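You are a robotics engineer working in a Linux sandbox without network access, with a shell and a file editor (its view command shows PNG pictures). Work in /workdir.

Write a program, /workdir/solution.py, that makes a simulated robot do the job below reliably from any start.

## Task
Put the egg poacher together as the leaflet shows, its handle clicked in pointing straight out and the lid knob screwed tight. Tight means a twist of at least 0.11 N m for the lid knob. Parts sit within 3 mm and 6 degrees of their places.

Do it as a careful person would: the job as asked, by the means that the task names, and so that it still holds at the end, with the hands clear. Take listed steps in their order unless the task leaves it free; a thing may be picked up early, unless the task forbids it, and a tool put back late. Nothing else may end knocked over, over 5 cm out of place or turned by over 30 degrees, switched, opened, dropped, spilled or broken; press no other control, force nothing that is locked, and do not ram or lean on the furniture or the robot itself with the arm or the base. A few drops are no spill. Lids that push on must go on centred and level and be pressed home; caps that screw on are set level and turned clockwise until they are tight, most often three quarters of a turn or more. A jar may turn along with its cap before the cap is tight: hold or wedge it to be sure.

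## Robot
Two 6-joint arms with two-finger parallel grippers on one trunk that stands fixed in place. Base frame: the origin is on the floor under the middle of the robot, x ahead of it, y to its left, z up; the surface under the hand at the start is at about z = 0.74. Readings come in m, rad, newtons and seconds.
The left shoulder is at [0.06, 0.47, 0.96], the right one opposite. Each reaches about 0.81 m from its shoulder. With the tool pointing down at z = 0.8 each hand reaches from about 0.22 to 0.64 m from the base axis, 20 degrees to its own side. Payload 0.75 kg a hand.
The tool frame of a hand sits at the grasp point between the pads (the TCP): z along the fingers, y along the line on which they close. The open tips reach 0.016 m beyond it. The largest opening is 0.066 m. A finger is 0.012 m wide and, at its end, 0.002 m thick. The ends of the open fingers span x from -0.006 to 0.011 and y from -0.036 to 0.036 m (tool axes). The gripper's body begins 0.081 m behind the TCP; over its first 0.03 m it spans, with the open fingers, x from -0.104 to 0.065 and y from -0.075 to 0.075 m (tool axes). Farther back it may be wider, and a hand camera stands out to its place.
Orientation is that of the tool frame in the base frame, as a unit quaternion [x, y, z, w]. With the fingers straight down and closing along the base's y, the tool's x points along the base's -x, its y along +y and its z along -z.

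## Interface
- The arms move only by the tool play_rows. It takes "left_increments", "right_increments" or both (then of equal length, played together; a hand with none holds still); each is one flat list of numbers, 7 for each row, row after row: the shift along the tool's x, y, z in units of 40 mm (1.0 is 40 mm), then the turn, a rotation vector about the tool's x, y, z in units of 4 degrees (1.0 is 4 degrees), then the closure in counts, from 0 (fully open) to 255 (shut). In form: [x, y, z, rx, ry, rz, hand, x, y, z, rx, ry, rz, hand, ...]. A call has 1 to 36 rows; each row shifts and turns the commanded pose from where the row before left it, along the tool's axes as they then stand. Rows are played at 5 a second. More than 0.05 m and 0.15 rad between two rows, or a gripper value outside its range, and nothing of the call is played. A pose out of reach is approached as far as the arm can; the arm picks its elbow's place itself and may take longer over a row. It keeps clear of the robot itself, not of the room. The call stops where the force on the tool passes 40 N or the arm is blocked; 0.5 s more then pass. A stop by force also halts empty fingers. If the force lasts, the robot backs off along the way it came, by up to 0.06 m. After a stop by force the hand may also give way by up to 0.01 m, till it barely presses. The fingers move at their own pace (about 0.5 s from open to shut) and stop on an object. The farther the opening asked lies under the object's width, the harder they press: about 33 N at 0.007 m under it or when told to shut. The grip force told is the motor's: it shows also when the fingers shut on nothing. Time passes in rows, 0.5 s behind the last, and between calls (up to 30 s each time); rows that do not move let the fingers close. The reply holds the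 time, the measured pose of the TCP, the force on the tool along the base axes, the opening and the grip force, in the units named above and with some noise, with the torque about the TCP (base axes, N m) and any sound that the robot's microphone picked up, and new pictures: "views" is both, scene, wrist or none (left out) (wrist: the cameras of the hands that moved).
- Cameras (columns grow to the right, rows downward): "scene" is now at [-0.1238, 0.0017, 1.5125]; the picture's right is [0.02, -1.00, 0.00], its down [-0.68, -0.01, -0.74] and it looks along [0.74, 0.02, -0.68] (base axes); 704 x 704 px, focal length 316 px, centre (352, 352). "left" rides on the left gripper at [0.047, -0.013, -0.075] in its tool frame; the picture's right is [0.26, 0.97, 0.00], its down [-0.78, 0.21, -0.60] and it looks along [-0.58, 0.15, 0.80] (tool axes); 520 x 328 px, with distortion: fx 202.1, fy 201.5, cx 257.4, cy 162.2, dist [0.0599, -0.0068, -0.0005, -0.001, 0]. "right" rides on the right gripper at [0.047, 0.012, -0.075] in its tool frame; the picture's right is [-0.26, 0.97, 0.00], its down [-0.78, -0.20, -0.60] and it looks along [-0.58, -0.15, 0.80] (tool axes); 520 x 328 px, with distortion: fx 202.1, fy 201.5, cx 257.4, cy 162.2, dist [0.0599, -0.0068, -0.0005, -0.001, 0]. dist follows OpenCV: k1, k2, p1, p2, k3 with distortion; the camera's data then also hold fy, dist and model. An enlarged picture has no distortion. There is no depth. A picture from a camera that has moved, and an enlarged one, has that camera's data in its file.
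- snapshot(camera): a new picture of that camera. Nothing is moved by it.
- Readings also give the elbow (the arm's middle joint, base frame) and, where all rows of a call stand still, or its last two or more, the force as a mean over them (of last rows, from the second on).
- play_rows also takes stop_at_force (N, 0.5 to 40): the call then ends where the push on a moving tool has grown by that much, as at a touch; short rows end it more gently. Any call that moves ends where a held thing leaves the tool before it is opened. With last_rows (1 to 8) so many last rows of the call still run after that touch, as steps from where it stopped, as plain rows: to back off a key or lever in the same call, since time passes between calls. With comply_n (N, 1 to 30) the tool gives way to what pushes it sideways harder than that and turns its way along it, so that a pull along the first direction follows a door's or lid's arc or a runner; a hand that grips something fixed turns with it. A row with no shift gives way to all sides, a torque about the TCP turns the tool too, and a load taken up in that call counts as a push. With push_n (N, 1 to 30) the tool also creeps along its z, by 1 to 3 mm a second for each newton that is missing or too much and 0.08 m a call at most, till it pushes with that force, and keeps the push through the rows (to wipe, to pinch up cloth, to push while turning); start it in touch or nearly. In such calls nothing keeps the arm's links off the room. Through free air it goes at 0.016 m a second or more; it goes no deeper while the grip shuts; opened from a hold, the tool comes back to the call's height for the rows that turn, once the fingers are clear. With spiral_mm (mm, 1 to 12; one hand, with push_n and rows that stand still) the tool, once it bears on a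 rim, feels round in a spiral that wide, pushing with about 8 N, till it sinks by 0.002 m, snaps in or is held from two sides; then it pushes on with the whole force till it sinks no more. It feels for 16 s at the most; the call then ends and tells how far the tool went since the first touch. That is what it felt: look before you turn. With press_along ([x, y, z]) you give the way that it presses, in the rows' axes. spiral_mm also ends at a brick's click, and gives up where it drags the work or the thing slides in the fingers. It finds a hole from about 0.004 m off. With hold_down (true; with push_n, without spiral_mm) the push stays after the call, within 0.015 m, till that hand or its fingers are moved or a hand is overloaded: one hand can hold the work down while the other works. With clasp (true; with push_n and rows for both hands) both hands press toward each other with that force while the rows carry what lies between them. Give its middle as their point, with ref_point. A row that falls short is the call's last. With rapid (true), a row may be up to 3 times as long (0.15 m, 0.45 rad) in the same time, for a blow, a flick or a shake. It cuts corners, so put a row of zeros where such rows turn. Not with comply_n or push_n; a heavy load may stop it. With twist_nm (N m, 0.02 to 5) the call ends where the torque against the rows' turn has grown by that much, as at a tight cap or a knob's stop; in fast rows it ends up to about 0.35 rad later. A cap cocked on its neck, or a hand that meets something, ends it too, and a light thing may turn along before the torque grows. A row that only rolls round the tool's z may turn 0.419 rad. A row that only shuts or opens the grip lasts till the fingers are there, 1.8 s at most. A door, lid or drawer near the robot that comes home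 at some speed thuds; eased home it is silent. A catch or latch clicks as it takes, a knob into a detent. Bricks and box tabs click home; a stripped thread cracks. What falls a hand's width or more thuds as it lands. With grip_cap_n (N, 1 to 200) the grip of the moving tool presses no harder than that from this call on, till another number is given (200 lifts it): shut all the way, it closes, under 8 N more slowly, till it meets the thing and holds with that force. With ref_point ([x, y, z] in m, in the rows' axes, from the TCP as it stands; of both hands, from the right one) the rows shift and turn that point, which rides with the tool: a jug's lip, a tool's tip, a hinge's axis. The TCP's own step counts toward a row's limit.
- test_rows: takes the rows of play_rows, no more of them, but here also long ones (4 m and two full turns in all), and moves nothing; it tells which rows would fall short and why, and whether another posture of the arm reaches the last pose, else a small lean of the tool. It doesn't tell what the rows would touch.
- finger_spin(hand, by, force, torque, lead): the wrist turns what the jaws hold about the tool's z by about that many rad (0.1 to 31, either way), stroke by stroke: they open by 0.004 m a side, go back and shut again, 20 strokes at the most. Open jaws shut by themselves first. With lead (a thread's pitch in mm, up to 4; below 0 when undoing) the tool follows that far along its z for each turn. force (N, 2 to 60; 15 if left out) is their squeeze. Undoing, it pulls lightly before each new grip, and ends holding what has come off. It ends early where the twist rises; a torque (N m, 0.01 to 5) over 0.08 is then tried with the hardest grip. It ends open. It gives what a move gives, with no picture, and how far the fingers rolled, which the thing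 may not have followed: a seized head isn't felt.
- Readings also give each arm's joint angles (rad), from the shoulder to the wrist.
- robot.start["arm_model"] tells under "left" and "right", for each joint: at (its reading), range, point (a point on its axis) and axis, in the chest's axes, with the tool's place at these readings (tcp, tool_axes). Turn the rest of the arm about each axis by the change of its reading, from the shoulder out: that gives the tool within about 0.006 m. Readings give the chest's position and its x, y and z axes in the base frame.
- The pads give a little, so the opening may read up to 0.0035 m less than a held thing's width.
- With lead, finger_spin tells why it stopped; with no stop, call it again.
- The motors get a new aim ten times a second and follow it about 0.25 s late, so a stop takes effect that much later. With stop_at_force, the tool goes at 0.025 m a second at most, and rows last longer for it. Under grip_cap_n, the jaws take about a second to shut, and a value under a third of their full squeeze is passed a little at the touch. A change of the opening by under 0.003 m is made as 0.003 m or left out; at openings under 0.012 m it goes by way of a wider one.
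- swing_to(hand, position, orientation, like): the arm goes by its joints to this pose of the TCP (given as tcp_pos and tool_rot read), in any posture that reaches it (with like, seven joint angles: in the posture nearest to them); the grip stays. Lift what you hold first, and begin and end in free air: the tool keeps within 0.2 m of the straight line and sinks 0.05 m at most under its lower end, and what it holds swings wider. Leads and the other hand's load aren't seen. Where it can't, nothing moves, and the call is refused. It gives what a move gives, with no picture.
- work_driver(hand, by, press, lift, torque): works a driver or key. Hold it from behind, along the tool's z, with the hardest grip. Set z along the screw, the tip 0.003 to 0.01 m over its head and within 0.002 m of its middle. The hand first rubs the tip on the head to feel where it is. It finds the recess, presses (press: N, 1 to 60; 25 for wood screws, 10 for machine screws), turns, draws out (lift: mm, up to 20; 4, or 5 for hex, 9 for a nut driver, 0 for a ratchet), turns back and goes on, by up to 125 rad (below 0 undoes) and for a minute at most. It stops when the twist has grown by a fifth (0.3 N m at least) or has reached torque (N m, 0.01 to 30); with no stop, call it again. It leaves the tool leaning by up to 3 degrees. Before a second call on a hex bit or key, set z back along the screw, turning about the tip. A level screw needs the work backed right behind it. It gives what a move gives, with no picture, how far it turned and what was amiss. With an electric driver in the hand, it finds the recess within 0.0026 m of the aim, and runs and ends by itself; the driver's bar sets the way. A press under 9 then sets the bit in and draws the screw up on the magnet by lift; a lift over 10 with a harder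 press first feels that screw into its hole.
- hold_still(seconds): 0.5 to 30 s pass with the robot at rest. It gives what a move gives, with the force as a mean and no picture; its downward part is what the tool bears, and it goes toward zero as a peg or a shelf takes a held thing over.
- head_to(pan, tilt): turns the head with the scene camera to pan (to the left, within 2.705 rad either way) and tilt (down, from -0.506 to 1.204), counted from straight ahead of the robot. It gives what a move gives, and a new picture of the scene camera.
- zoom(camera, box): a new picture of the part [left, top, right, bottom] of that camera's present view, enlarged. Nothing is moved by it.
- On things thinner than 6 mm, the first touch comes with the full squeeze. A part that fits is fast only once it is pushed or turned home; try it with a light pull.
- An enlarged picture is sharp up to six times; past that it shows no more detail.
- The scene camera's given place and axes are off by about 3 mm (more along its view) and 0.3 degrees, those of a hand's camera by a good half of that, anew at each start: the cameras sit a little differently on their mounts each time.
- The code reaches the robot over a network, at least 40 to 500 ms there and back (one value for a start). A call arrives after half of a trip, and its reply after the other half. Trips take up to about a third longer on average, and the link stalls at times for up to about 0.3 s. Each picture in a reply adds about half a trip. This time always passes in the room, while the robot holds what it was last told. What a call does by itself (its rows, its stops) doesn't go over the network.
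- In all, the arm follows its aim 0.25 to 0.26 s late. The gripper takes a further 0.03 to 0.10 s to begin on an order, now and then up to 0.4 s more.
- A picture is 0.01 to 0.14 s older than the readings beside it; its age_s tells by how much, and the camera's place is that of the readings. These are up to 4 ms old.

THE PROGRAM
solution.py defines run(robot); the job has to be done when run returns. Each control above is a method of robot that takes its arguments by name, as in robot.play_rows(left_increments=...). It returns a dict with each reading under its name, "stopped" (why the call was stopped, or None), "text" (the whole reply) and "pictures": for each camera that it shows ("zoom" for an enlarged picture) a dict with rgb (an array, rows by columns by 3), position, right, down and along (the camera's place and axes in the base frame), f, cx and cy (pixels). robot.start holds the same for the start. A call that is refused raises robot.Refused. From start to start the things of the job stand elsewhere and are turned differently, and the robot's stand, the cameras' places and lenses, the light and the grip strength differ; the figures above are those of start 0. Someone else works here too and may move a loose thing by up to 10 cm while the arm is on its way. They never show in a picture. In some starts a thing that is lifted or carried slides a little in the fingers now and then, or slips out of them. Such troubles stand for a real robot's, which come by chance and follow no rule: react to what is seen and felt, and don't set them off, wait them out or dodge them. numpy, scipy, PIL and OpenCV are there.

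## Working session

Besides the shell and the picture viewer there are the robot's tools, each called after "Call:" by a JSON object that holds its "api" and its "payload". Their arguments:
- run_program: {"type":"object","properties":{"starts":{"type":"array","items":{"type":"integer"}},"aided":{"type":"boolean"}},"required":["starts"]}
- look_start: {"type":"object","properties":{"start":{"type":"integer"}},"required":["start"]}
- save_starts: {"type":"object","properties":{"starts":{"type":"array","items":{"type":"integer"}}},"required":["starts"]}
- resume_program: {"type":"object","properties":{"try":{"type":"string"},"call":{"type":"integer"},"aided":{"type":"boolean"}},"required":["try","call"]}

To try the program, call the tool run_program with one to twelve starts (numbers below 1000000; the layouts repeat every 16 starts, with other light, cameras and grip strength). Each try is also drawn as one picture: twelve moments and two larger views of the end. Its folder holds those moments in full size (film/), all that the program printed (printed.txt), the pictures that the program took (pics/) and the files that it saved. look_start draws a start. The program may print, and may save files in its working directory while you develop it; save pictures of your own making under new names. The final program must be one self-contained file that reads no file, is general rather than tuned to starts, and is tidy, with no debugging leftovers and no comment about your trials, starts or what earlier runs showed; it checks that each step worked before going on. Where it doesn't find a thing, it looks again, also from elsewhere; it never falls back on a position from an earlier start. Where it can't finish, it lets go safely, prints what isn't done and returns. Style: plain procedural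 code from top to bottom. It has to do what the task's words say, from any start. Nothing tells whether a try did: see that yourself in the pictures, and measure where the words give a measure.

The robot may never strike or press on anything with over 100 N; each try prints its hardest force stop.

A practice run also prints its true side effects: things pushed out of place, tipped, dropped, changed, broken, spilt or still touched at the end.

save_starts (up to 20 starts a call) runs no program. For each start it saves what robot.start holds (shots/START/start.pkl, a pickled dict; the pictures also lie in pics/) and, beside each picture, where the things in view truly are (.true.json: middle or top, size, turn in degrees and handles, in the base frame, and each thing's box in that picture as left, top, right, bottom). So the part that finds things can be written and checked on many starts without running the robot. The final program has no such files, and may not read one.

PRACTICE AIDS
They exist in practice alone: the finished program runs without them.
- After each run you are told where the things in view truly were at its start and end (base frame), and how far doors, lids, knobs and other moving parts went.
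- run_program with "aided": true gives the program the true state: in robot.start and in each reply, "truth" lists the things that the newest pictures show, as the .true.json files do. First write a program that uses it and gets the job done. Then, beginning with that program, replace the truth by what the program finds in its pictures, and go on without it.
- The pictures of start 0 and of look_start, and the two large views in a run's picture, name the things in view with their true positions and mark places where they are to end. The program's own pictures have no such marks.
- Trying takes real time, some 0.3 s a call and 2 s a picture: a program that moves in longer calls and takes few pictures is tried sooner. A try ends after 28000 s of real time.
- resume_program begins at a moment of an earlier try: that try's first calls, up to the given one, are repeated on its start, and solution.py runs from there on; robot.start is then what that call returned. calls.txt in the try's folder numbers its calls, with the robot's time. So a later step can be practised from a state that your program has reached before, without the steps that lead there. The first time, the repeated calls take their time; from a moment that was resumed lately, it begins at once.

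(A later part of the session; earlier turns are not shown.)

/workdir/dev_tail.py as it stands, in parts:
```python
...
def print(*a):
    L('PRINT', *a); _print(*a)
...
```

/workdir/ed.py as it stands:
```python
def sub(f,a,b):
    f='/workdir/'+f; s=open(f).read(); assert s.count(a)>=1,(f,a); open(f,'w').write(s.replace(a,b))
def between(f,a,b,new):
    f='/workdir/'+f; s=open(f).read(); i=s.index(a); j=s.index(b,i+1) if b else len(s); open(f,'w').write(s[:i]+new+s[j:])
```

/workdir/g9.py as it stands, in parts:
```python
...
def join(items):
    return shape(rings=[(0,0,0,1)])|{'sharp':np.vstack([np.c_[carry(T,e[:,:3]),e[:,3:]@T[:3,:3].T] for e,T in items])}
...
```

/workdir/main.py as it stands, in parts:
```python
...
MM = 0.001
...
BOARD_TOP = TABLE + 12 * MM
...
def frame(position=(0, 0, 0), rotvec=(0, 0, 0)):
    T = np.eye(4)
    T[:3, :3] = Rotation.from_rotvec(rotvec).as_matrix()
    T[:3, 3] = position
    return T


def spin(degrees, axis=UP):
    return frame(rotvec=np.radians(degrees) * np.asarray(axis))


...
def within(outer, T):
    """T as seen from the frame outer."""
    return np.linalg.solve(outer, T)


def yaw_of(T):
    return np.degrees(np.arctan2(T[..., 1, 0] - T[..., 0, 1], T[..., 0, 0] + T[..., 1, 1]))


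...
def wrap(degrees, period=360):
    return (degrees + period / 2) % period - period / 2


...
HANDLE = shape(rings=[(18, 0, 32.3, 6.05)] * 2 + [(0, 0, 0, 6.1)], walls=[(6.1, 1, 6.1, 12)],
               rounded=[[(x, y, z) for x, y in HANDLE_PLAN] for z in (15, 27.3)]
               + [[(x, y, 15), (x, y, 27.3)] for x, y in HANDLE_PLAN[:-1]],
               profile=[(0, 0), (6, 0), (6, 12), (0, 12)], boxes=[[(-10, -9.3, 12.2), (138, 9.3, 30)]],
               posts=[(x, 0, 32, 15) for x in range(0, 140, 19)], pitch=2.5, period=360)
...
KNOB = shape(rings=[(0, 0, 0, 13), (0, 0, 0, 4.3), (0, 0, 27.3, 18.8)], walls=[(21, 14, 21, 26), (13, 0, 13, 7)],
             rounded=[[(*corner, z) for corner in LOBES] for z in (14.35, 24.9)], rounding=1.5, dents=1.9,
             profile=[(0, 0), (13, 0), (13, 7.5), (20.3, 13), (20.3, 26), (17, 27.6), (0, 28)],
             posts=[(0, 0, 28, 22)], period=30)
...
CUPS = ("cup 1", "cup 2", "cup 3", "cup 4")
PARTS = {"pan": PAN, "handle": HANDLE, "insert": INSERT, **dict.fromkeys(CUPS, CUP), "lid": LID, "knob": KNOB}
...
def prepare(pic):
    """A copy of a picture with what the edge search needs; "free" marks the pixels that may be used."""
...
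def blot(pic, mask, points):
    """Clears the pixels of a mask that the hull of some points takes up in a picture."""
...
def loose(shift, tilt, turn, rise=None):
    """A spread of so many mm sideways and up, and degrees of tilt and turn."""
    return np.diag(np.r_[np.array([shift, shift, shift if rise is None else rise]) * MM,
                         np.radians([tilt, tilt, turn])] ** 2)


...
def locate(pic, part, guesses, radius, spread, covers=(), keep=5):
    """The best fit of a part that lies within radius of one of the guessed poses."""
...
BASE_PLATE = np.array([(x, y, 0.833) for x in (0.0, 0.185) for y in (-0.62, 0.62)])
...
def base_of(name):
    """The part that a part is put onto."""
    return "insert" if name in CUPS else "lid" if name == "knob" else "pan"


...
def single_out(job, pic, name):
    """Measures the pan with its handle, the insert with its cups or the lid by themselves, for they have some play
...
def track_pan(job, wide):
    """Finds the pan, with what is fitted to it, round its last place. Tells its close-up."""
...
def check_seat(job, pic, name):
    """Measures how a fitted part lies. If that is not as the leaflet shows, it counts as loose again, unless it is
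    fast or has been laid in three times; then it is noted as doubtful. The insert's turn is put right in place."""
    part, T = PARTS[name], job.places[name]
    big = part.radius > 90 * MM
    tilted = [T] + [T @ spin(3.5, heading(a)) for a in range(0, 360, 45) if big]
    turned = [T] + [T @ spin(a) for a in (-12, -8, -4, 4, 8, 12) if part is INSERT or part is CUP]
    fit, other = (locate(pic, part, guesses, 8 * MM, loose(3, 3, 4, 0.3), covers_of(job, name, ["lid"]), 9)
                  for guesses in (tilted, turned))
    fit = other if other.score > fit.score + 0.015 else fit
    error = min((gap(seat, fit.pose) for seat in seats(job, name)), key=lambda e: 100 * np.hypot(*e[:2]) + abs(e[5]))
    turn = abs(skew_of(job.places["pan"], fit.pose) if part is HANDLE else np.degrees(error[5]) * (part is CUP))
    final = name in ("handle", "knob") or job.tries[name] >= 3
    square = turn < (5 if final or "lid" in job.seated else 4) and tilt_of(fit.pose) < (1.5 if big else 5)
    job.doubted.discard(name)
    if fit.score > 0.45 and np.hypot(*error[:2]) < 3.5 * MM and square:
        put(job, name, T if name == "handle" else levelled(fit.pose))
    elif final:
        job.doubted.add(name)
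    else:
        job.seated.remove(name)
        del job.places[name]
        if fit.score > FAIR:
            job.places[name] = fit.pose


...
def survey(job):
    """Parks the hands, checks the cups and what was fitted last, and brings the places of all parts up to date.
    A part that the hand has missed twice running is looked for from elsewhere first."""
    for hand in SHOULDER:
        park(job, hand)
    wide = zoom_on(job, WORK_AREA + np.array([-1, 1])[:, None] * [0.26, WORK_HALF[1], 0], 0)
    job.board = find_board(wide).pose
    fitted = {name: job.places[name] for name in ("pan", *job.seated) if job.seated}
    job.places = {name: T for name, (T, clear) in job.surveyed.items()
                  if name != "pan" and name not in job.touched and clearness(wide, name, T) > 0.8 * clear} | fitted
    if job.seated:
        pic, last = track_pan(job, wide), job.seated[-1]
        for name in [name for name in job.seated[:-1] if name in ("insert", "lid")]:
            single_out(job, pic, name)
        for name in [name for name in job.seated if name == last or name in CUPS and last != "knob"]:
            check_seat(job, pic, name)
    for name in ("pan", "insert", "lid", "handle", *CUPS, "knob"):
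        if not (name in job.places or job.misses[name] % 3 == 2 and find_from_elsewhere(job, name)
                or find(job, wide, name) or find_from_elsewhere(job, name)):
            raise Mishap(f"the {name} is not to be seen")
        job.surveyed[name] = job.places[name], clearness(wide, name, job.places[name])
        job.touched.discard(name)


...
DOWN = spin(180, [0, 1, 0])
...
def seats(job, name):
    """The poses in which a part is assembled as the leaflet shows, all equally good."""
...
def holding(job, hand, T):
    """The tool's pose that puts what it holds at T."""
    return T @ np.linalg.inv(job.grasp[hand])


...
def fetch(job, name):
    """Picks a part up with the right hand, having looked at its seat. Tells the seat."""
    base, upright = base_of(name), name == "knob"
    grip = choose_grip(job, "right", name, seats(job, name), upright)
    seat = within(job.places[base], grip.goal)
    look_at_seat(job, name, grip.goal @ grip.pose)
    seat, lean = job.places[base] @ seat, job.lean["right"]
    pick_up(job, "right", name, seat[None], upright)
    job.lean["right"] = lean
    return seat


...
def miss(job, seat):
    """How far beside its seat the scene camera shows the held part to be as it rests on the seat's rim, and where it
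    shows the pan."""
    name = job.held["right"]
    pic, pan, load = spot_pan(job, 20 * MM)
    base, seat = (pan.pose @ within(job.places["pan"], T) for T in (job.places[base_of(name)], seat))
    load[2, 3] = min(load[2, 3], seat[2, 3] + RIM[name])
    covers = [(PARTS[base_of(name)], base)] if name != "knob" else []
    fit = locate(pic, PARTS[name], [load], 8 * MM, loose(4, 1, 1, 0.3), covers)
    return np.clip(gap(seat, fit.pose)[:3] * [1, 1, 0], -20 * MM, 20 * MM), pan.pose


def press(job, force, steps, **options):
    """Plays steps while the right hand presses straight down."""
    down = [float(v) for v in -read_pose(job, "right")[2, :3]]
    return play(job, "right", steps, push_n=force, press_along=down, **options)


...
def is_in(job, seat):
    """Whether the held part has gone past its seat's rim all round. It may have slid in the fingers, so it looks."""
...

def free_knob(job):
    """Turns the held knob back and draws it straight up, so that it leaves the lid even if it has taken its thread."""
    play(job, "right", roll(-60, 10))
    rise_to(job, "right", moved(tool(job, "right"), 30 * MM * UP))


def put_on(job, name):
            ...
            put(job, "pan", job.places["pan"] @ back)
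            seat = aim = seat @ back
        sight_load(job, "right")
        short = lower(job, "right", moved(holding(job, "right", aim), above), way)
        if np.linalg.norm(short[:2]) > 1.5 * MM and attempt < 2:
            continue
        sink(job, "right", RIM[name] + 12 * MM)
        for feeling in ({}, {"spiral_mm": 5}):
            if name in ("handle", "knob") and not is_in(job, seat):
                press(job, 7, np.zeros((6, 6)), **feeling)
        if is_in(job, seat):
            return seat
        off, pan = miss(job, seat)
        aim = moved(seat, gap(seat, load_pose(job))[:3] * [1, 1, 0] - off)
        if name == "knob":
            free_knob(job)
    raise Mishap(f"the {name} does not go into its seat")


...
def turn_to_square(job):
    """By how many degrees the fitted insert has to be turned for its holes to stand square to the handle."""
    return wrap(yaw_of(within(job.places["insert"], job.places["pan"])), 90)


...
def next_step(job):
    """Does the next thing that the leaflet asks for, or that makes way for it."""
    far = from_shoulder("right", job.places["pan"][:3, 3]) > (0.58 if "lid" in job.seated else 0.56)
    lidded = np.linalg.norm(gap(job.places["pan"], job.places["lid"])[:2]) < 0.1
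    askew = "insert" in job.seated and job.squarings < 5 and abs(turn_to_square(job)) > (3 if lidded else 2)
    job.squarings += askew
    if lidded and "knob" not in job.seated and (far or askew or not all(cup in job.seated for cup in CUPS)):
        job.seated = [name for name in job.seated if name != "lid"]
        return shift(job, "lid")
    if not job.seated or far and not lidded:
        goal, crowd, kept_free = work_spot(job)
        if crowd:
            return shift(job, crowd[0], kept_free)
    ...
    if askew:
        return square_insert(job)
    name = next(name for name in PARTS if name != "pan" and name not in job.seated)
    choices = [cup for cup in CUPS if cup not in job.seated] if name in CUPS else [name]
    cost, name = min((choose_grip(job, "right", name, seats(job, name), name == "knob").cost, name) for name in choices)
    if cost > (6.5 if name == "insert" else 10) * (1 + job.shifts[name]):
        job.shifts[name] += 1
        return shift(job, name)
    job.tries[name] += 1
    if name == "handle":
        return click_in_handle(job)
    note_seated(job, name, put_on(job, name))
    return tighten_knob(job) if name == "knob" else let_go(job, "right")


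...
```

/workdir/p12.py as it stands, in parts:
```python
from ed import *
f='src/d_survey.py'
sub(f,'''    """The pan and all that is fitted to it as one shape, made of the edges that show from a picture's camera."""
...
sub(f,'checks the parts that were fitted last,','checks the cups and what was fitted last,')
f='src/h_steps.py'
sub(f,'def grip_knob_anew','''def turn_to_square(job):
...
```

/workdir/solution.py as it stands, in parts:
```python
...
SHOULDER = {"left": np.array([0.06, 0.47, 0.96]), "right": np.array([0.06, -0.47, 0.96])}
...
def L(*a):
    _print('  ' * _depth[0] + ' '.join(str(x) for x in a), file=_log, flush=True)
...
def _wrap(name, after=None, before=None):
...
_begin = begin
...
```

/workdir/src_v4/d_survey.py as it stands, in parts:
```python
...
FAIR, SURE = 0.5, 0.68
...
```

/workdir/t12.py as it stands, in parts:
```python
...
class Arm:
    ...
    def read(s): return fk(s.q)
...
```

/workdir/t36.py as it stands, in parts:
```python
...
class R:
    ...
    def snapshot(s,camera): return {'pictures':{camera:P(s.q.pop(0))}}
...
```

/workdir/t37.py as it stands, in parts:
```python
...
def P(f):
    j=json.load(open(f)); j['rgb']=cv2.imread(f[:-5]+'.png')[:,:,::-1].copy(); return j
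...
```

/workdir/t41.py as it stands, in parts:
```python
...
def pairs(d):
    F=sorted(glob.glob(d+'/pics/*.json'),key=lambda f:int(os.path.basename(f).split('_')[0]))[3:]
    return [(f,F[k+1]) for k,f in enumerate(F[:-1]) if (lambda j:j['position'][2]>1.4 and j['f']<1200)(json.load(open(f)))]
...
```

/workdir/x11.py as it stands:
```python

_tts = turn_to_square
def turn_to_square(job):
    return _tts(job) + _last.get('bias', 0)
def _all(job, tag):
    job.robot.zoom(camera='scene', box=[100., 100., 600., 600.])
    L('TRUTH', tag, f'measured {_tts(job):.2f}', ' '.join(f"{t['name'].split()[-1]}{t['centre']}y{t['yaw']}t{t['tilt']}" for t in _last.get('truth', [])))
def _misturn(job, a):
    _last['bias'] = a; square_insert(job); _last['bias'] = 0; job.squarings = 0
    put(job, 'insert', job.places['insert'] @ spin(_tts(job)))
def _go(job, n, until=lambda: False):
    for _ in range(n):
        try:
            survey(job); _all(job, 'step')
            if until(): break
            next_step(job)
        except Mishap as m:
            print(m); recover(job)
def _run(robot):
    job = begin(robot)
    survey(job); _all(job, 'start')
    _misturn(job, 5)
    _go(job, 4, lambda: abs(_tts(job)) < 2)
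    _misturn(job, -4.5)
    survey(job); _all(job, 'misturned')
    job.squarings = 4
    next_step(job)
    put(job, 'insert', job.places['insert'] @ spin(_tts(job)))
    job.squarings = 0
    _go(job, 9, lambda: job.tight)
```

View /workdir/m.png

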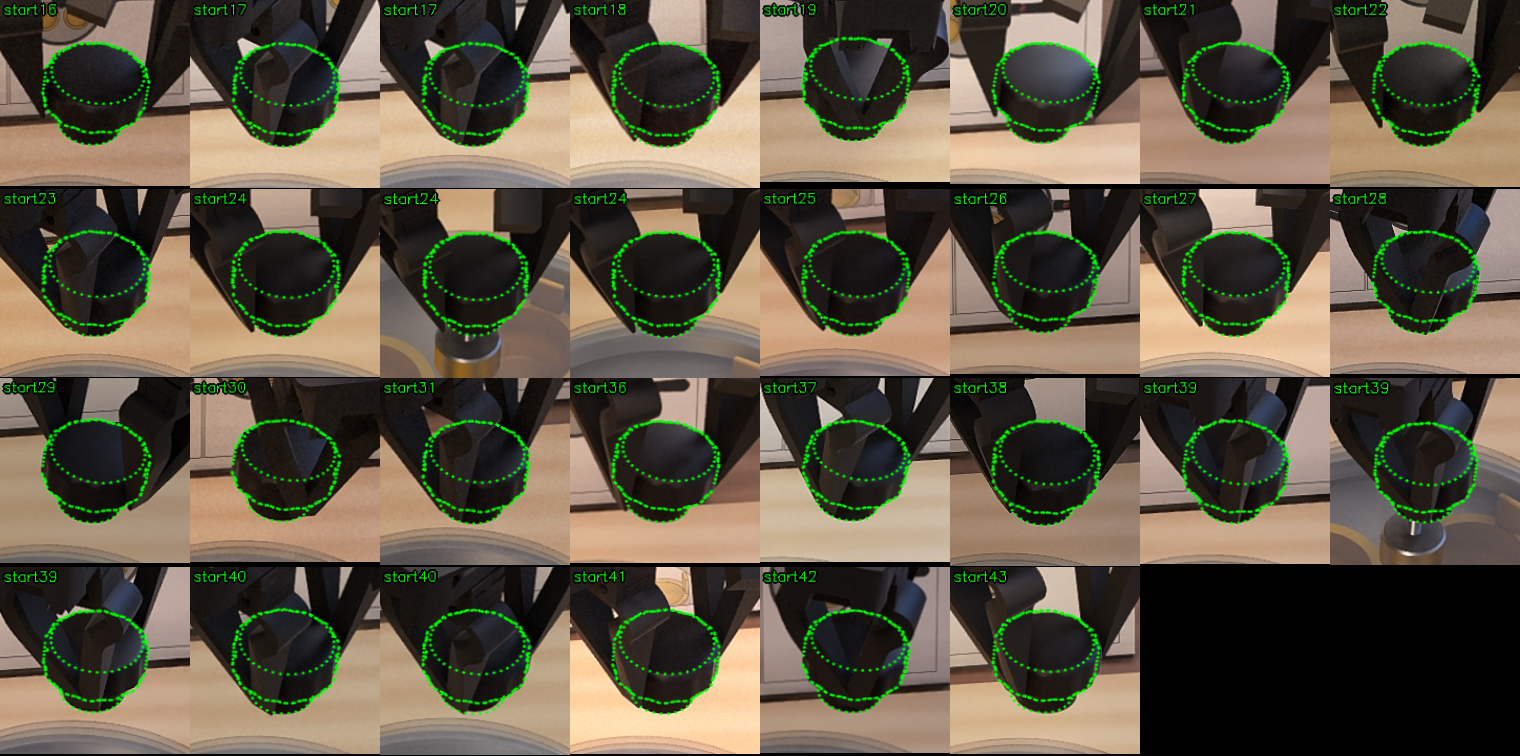

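```bash
cd /workdir && cat > p13.py <<'E'
from ed import *
f='src/h_steps.py'
sub(f,'''    """Picks a part up with the right hand, having looked at its seat. Tells the seat."""
''','''    """Picks a part up with the right hand, having looked at its seat. Tells the seat. The knob's is turned so that
    the wrist comes back as it stood for the look."""
''')
sub(f,'''    job.lean["right"] = lean
    return seat
''','''    job.lean["right"] = lean
    return seat @ spin(upright * yaw_of(within(holding(job, "right", seat) @ DOWN, grip.goal @ grip.pose @ DOWN)))
''')
sub(f,'''    covers = [(PARTS[base_of(name)], base)] if name != "knob" else []
    fit = locate(pic, PARTS[name], [load], 8 * MM, loose(4, 1, 1, 0.3), covers)
''','''    radius, covers = (18 * MM, []) if name == "knob" else (8 * MM, [(PARTS[base_of(name)], base)])
    fit = locate(pic, PARTS[name], [load], radius, loose(4, 1, 1, 0.3), covers)
''')
sub(f,'def free_knob','''def is_astray(job, seat):
    """Whether the held part is the knob and lies so far beside the lid's stud that it may sink past it."""
    return job.held["right"] == "knob" and np.linalg.norm(miss(job, seat)[0]) > 7 * MM


def free_knob''')
sub(f,'''            if name in ("handle", "knob") and not is_in(job, seat):
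                press(job, 7, np.zeros((6, 6)), **feeling)
        if is_in(job, seat):
''','''            if name in ("handle", "knob") and not is_in(job, seat) and not is_astray(job, seat):
                press(job, 7, np.zeros((6, 6)), **feeling)
        if is_in(job, seat) and not is_astray(job, seat):
''')
sub(f,'''    job.tries[name] += 1
''','''    job.tries[name] += 1
    job.turned = 0.0
''')
sub(f,'job.squarings < 5 and abs(turn_to_square(job)) > (3 if lidded else 2)','job.squarings < 6 and abs(turn_to_square(job)) > (2.5 if lidded else 1.5)')
f='src/d_survey.py'
sub(f,'''    """Measures how a fitted part lies. If that is not as the leaflet shows, it counts as loose again, unless it is
    fast or has been laid in three times; then it is noted as doubtful. The insert's turn is put right in place."""
''','''    """Measures how a fitted part lies. If that is not as the leaflet shows, it counts as loose again, unless it may
    be fast or has been laid in three times; then it is noted as doubtful. The insert's turn is put right in place."""
''')
sub(f,'''    final = name in ("handle", "knob") or job.tries[name] >= 3
''','''    final = fit.score > 0.45 if part is KNOB else part is HANDLE or job.tries[name] >= 3
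''')
sub(f,'''        pic, last = track_pan(job, wide), job.seated[-1]
''','''        pic = track_pan(job, wide)
''')
sub(f,'''        for name in [name for name in job.seated if name == last or name in CUPS and last != "knob"]:
            check_seat(job, pic, name)
''','''        for name in job.seated[::-1]:
            if name == job.seated[-1] or name in CUPS and "knob" not in job.seated:
                check_seat(job, pic, name)
''')
E
python3 p13.py && python3 build.py && awk 'length>120' main.py
cat > t45.py <<'E'
from t41 import *
def one(a):
    run,line=a; v=line.split(); s=v[0]; a=np.array(v[1:],float).reshape(-1,3); ins,cups,lid,h=a[0],a[1:5],a[5],a[6]
    c=(ins[:2]+lid[:2])/2; d=np.degrees(np.arctan2(*(h[:2]-c)[::-1])); skew=wrap(h[2]-d)*184/117; py=h[2]-skew
    PP=pairs(f'runs/{run}_start{s}'); res=[]
    for k in (-2,-1):
        job = SimpleNamespace(places={}, surveyed={}, seated=[], doubted=set(),tries=dict.fromkeys(PARTS,0))
        job.places['pan']=frame([*c*MM,BOARD_TOP])@spin(py)
        for n in ['handle','insert',*CUPS,'lid','knob']:
            job.places[n]=seats(job,n)[0]; job.seated.append(n)
        job.surveyed['pan']=(job.places['pan'],0)
        wide,pic=(prepare(P(f)) for f in PP[k]); main.close_up=lambda *a,**k:pic
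        for p in (wide,pic): blot(p,p['free'],BASE_PLATE)
        track_pan(job,wide); single_out(job,pic,'insert'); single_out(job,pic,'lid')
        fits=[]; _l=main.locate
        def l(*a,**k): fits.append(_l(*a,**k)); return fits[-1]
        main.locate=l; check_seat(job,pic,'knob'); main.locate=_l
        res.append(fits[-1].score)
    return s,*res
A+=[('049',l) for l in open('e049.txt')]
if __name__=='__main__':
    cv2.setNumThreads(1)
    with Pool(2) as p: R=p.map(one,A)
    print(' '.join(f'{s}:{a:.2f}/{b:.2f}' for s,a,b in R))
E
time python3 t45.py
```

```text
44:0.37/0.73 45:0.39/0.68 46:0.36/0.76 47:0.40/0.74 48:0.31/0.66 49:0.39/0.59 50:0.32/0.59 51:0.33/0.61 52:0.34/0.80 53:0.43/0.68 54:0.27/0.68 55:0.35/0.73 56:0.36/0.74 57:0.70/0.76 58:0.38/0.68 59:0.34/0.76 60:0.33/0.76 61:0.34/0.70 62:0.34/0.75 63:0.35/0.72 64:0.34/0.59 65:0.30/0.60 66:0.41/0.63 67:0.37/0.56 68:0.40/0.71 69:0.34/0.67 70:0.64/0.72 72:0.30/0.75 73:0.36/0.60 74:0.34/0.62 75:0.32/0.61 76:0.36/0.70 77:0.32/0.76 78:0.33/0.62 79:0.31/0.74 80:0.28/0.73 81:0.32/0.60 82:0.35/0.60 83:0.36/0.66 84:0.39/0.66 85:0.36/0.60 86:0.29/0.59 87:0.33/0.57 88:0.34/0.69 89:0.36/0.73 90:0.38/0.77 91:0.32/0.72 92:0.32/0.70 93:0.34/0.68 94:0.63/0.70 95:0.36/0.75 96:0.33/0.69 97:0.37/0.71 98:0.33/0.62 99:0.34/0.78 100:0.36/0.69 101:0.37/0.74 102:0.27/0.68 103:0.35/0.34
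real	1m7.615s
user	1m47.718s
sys	0m1.688s
```

```bash
cd /workdir && python3 - <<'E'
from ed import *
sub('src/d_survey.py','final = fit.score > 0.45 if part is KNOB','final = fit.score > FAIR if part is KNOB')
s=open('/workdir/x11.py').read()
s=s[:s.index('def _run')]+'''_wrap('is_astray', lambda job, st, r, seat: L('astray', r))
def _run(robot):
    robot.start = {**robot.hold_still(seconds=.5), 'pictures': {h: robot.snapshot(camera=h)['pictures'][h] for h in SHOULDER}}
    job = _begin(robot)
    job.places['pan'] = frame([.457, -.106, BOARD_TOP]) @ spin(-88)
    for n in ['handle', 'insert', *CUPS, 'lid', 'knob']:
        job.places[n] = seats(job, n)[0]; job.seated.append(n); job.tries[n] = 1
    job.surveyed['pan'] = job.places['pan'], 0
    _go(job, 16, lambda: job.tight)
    print(job.seated, job.doubted, job.tight)
'''
open('/workdir/x16.py','w').write(s)
E
python3 build.py x16.py
```

```text
(no output)
```

Call:
{"api": "resume_program", "payload": {"try": "049_start103", "call": 707, "aided": true}}

```text
start 103: the program ran to its end; ended at 1488 s after 243 calls; force stops 0; side effects: none; picture: runs/052_start103/film.png
truly, at the start (base frame, m): poacher insert middle [0.586, 0.298, 0.766], turned 97.0 degrees; poaching cup middle [0.396, 0.339, 0.774], turned -175.0 degrees; poaching cup middle [0.432, 0.217, 0.774], turned -180.0 degrees; poaching cup middle [0.343, 0.161, 0.762], turned 88.0 degrees; poaching cup middle [0.418, -0.003, 0.774], turned 94.0 degrees; glass poacher lid middle [0.591, -0.427, 0.785], turned -107.0 degrees; lid knob middle [0.362, -0.153, 0.754], turned 22.0 degrees; pan handle middle [0.425, -0.338, 0.775], turned -90.0 degrees; beech pastry board middle [0.55, -0.07, 0.756], turned -90.0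 degrees; poacher pan middle [0.59, -0.038, 0.781], turned -90.0 degrees
truly, at the end (base frame, m): poacher insert middle [0.466, -0.178, 0.808], turned 97.0 degrees; poaching cup middle [0.499, -0.137, 0.795], turned 49.0 degrees; poaching cup middle [0.303, -0.218, 0.762], turned 180.0 degrees; poaching cup middle [0.322, -0.033, 0.762], turned -35.0 degrees; poaching cup middle [0.308, -0.128, 0.762], turned 138.0 degrees; glass poacher lid middle [0.644, -0.405, 0.785], turned -168.0 degrees; lid knob middle [0.411, 0.114, 0.769], turned -105.0 degrees; pan handle middle [0.483, -0.36, 0.791], turned -84.0 degrees; pepper pot middle [0.305, -0.755, 0.773], turned -90.0 degrees; salt pot middle [0.305, -0.835, 0.773], turned -90.0 degrees
the pan is not to be seen
the pan is not to be seen
the pan is not to be seen
the pan is not to be seen
the pan is not to be seen
the pan is not to be seen
the pan is not to be seen
the pan is not to be seen
the pan is not to be seen
the pan is not to be seen
the pan is not to be seen
['handle', 'insert', 'cup 2'] set() False
```

```bash
cd /workdir && ls && wc -l src/*.py final_v4.py && tail -60 runs/052_start103/log.txt | cut -c1-220
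```

```text
__pycache__
build.py
cl.sh
corr.pkl
dev_tail.py
dv.py
e031.txt
e032.txt
e035.txt
e039.txt
e049.txt
ed.py
final_v1.py
final_v2.py
final_v3.py
final_v4.py
fl.sh
g1.py
g2.py
g3.py
g4.py
g5.py
g6.py
g7.py
g8.py
g9.py
geo.py
glass.pkl
hs.py
iy.py
judge.py
k1.py
k2.py
kin.py
kn.py
lg.sh
lib.py
loads.pkl
m.png
main.py
mont.py
op.py
ov.py
p1.py
p10.py
p11.py
p12.py
p13.py
p2.py
p3.py
p4.py
p5.py
p6.py
p7.py
p8.py
p9.py
pics
rs.py
runs
seq.py
shots
solution.py
sp.py
src
src_v2
src_v3
src_v4
st.py
start0
t1.py
t10.py
t11.py
t12.py
t13.py
t14.py
t15.py
t16.py
t17.py
t18.py
t19.py
t2.py
t20.py
t21.py
t22.py
t23.py
t24.py
t25.py
t26.py
t27.py
t28.py
t29.py
t3.py
t30.py
t31.py
t32.py
t33.py
t34.py
t35.py
t36.py
t37.py
t38.py
t39.py
t4.py
t40.py
t41.py
t42.py
t43.py
t44.py
t45.py
t5.py
t6.py
t7.py
t8.py
t9.py
tr.py
unused.py
vis.py
vision.py
x1.py
x10.py
x11.py
x12.py
x13.py
x14.py
x15.py
x16.py
x2.py
x3.py
x4.py
x5.py
x6.py
x7.py
x8.py
x9.py
y1.py
y2.py
y3.py
y4.py
    76 src/a_poses.py
   131 src/b_shapes.py
   168 src/c_pictures.py
   291 src/d_survey.py
   320 src/e_arms.py
   173 src/f_plans.py
   108 src/g_handling.py
   335 src/h_steps.py
  1594 final_v4.py
  3196 total
  > track_pan 
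    > single_out  pan
      single pan 0.22 [0. 0. 0. 0.]
    > single_out  pan
      single pan 0.42 [0. 0. 0. 0.]
    pan [ 466.8 -172.4  752. ] yaw -81.7 ax [ 0. -0.] 0.43 
PRINT the pan is not to be seen
> clear_hands
> survey
  STATE 228 real 614s
  > track_pan 
    > single_out  pan
      single pan 0.22 [0. 0. 0. 0.]
    > single_out  pan
      single pan 0.41 [0. 0. 0. 0.]
    pan [ 466.9 -172.3  752. ] yaw -81.8 ax [ 0. -0.] 0.43 
PRINT the pan is not to be seen
> clear_hands
> survey
  STATE 231 real 620s
  > track_pan 
    > single_out  pan
      single pan 0.23 [0. 0. 0. 0.]
    > single_out  pan
      single pan 0.42 [0. 0. 0. 0.]
    pan [ 466.9 -172.3  752. ] yaw -81.8 ax [ 0. -0.] 0.43 
PRINT the pan is not to be seen
> clear_hands
> survey
  STATE 234 real 628s
  > track_pan 
    > single_out  pan
      single pan 0.22 [0. 0. 0. 0.]
    > single_out  pan
      single pan 0.42 [0. 0. 0. 0.]
    pan [ 466.8 -172.2  752. ] yaw -81.7 ax [ 0. -0.] 0.42 
PRINT the pan is not to be seen
> clear_hands
> survey
  STATE 237 real 633s
  > track_pan 
    > single_out  pan
      single pan 0.21 [0. 0. 0. 0.]
    > single_out  pan
      single pan 0.41 [0. 0. 0. 0.]
    pan [ 466.7 -172.1  752. ] yaw -81.7 ax [ 0. -0.] 0.42 
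PRINT the pan is not to be seen
> clear_hands
> survey
  STATE 240 real 638s
  > track_pan 
    > single_out  pan
      single pan 0.22 [0. 0. 0. 0.]
    > single_out  pan
      single pan 0.42 [0. 0. 0. 0.]
    pan [ 466.9 -172.4  752. ] yaw -81.8 ax [ 0. -0.] 0.43 
PRINT the pan is not to be seen
> clear_hands
PRINT ['handle', 'insert', 'cup 2'] set() False
END real 643s
```

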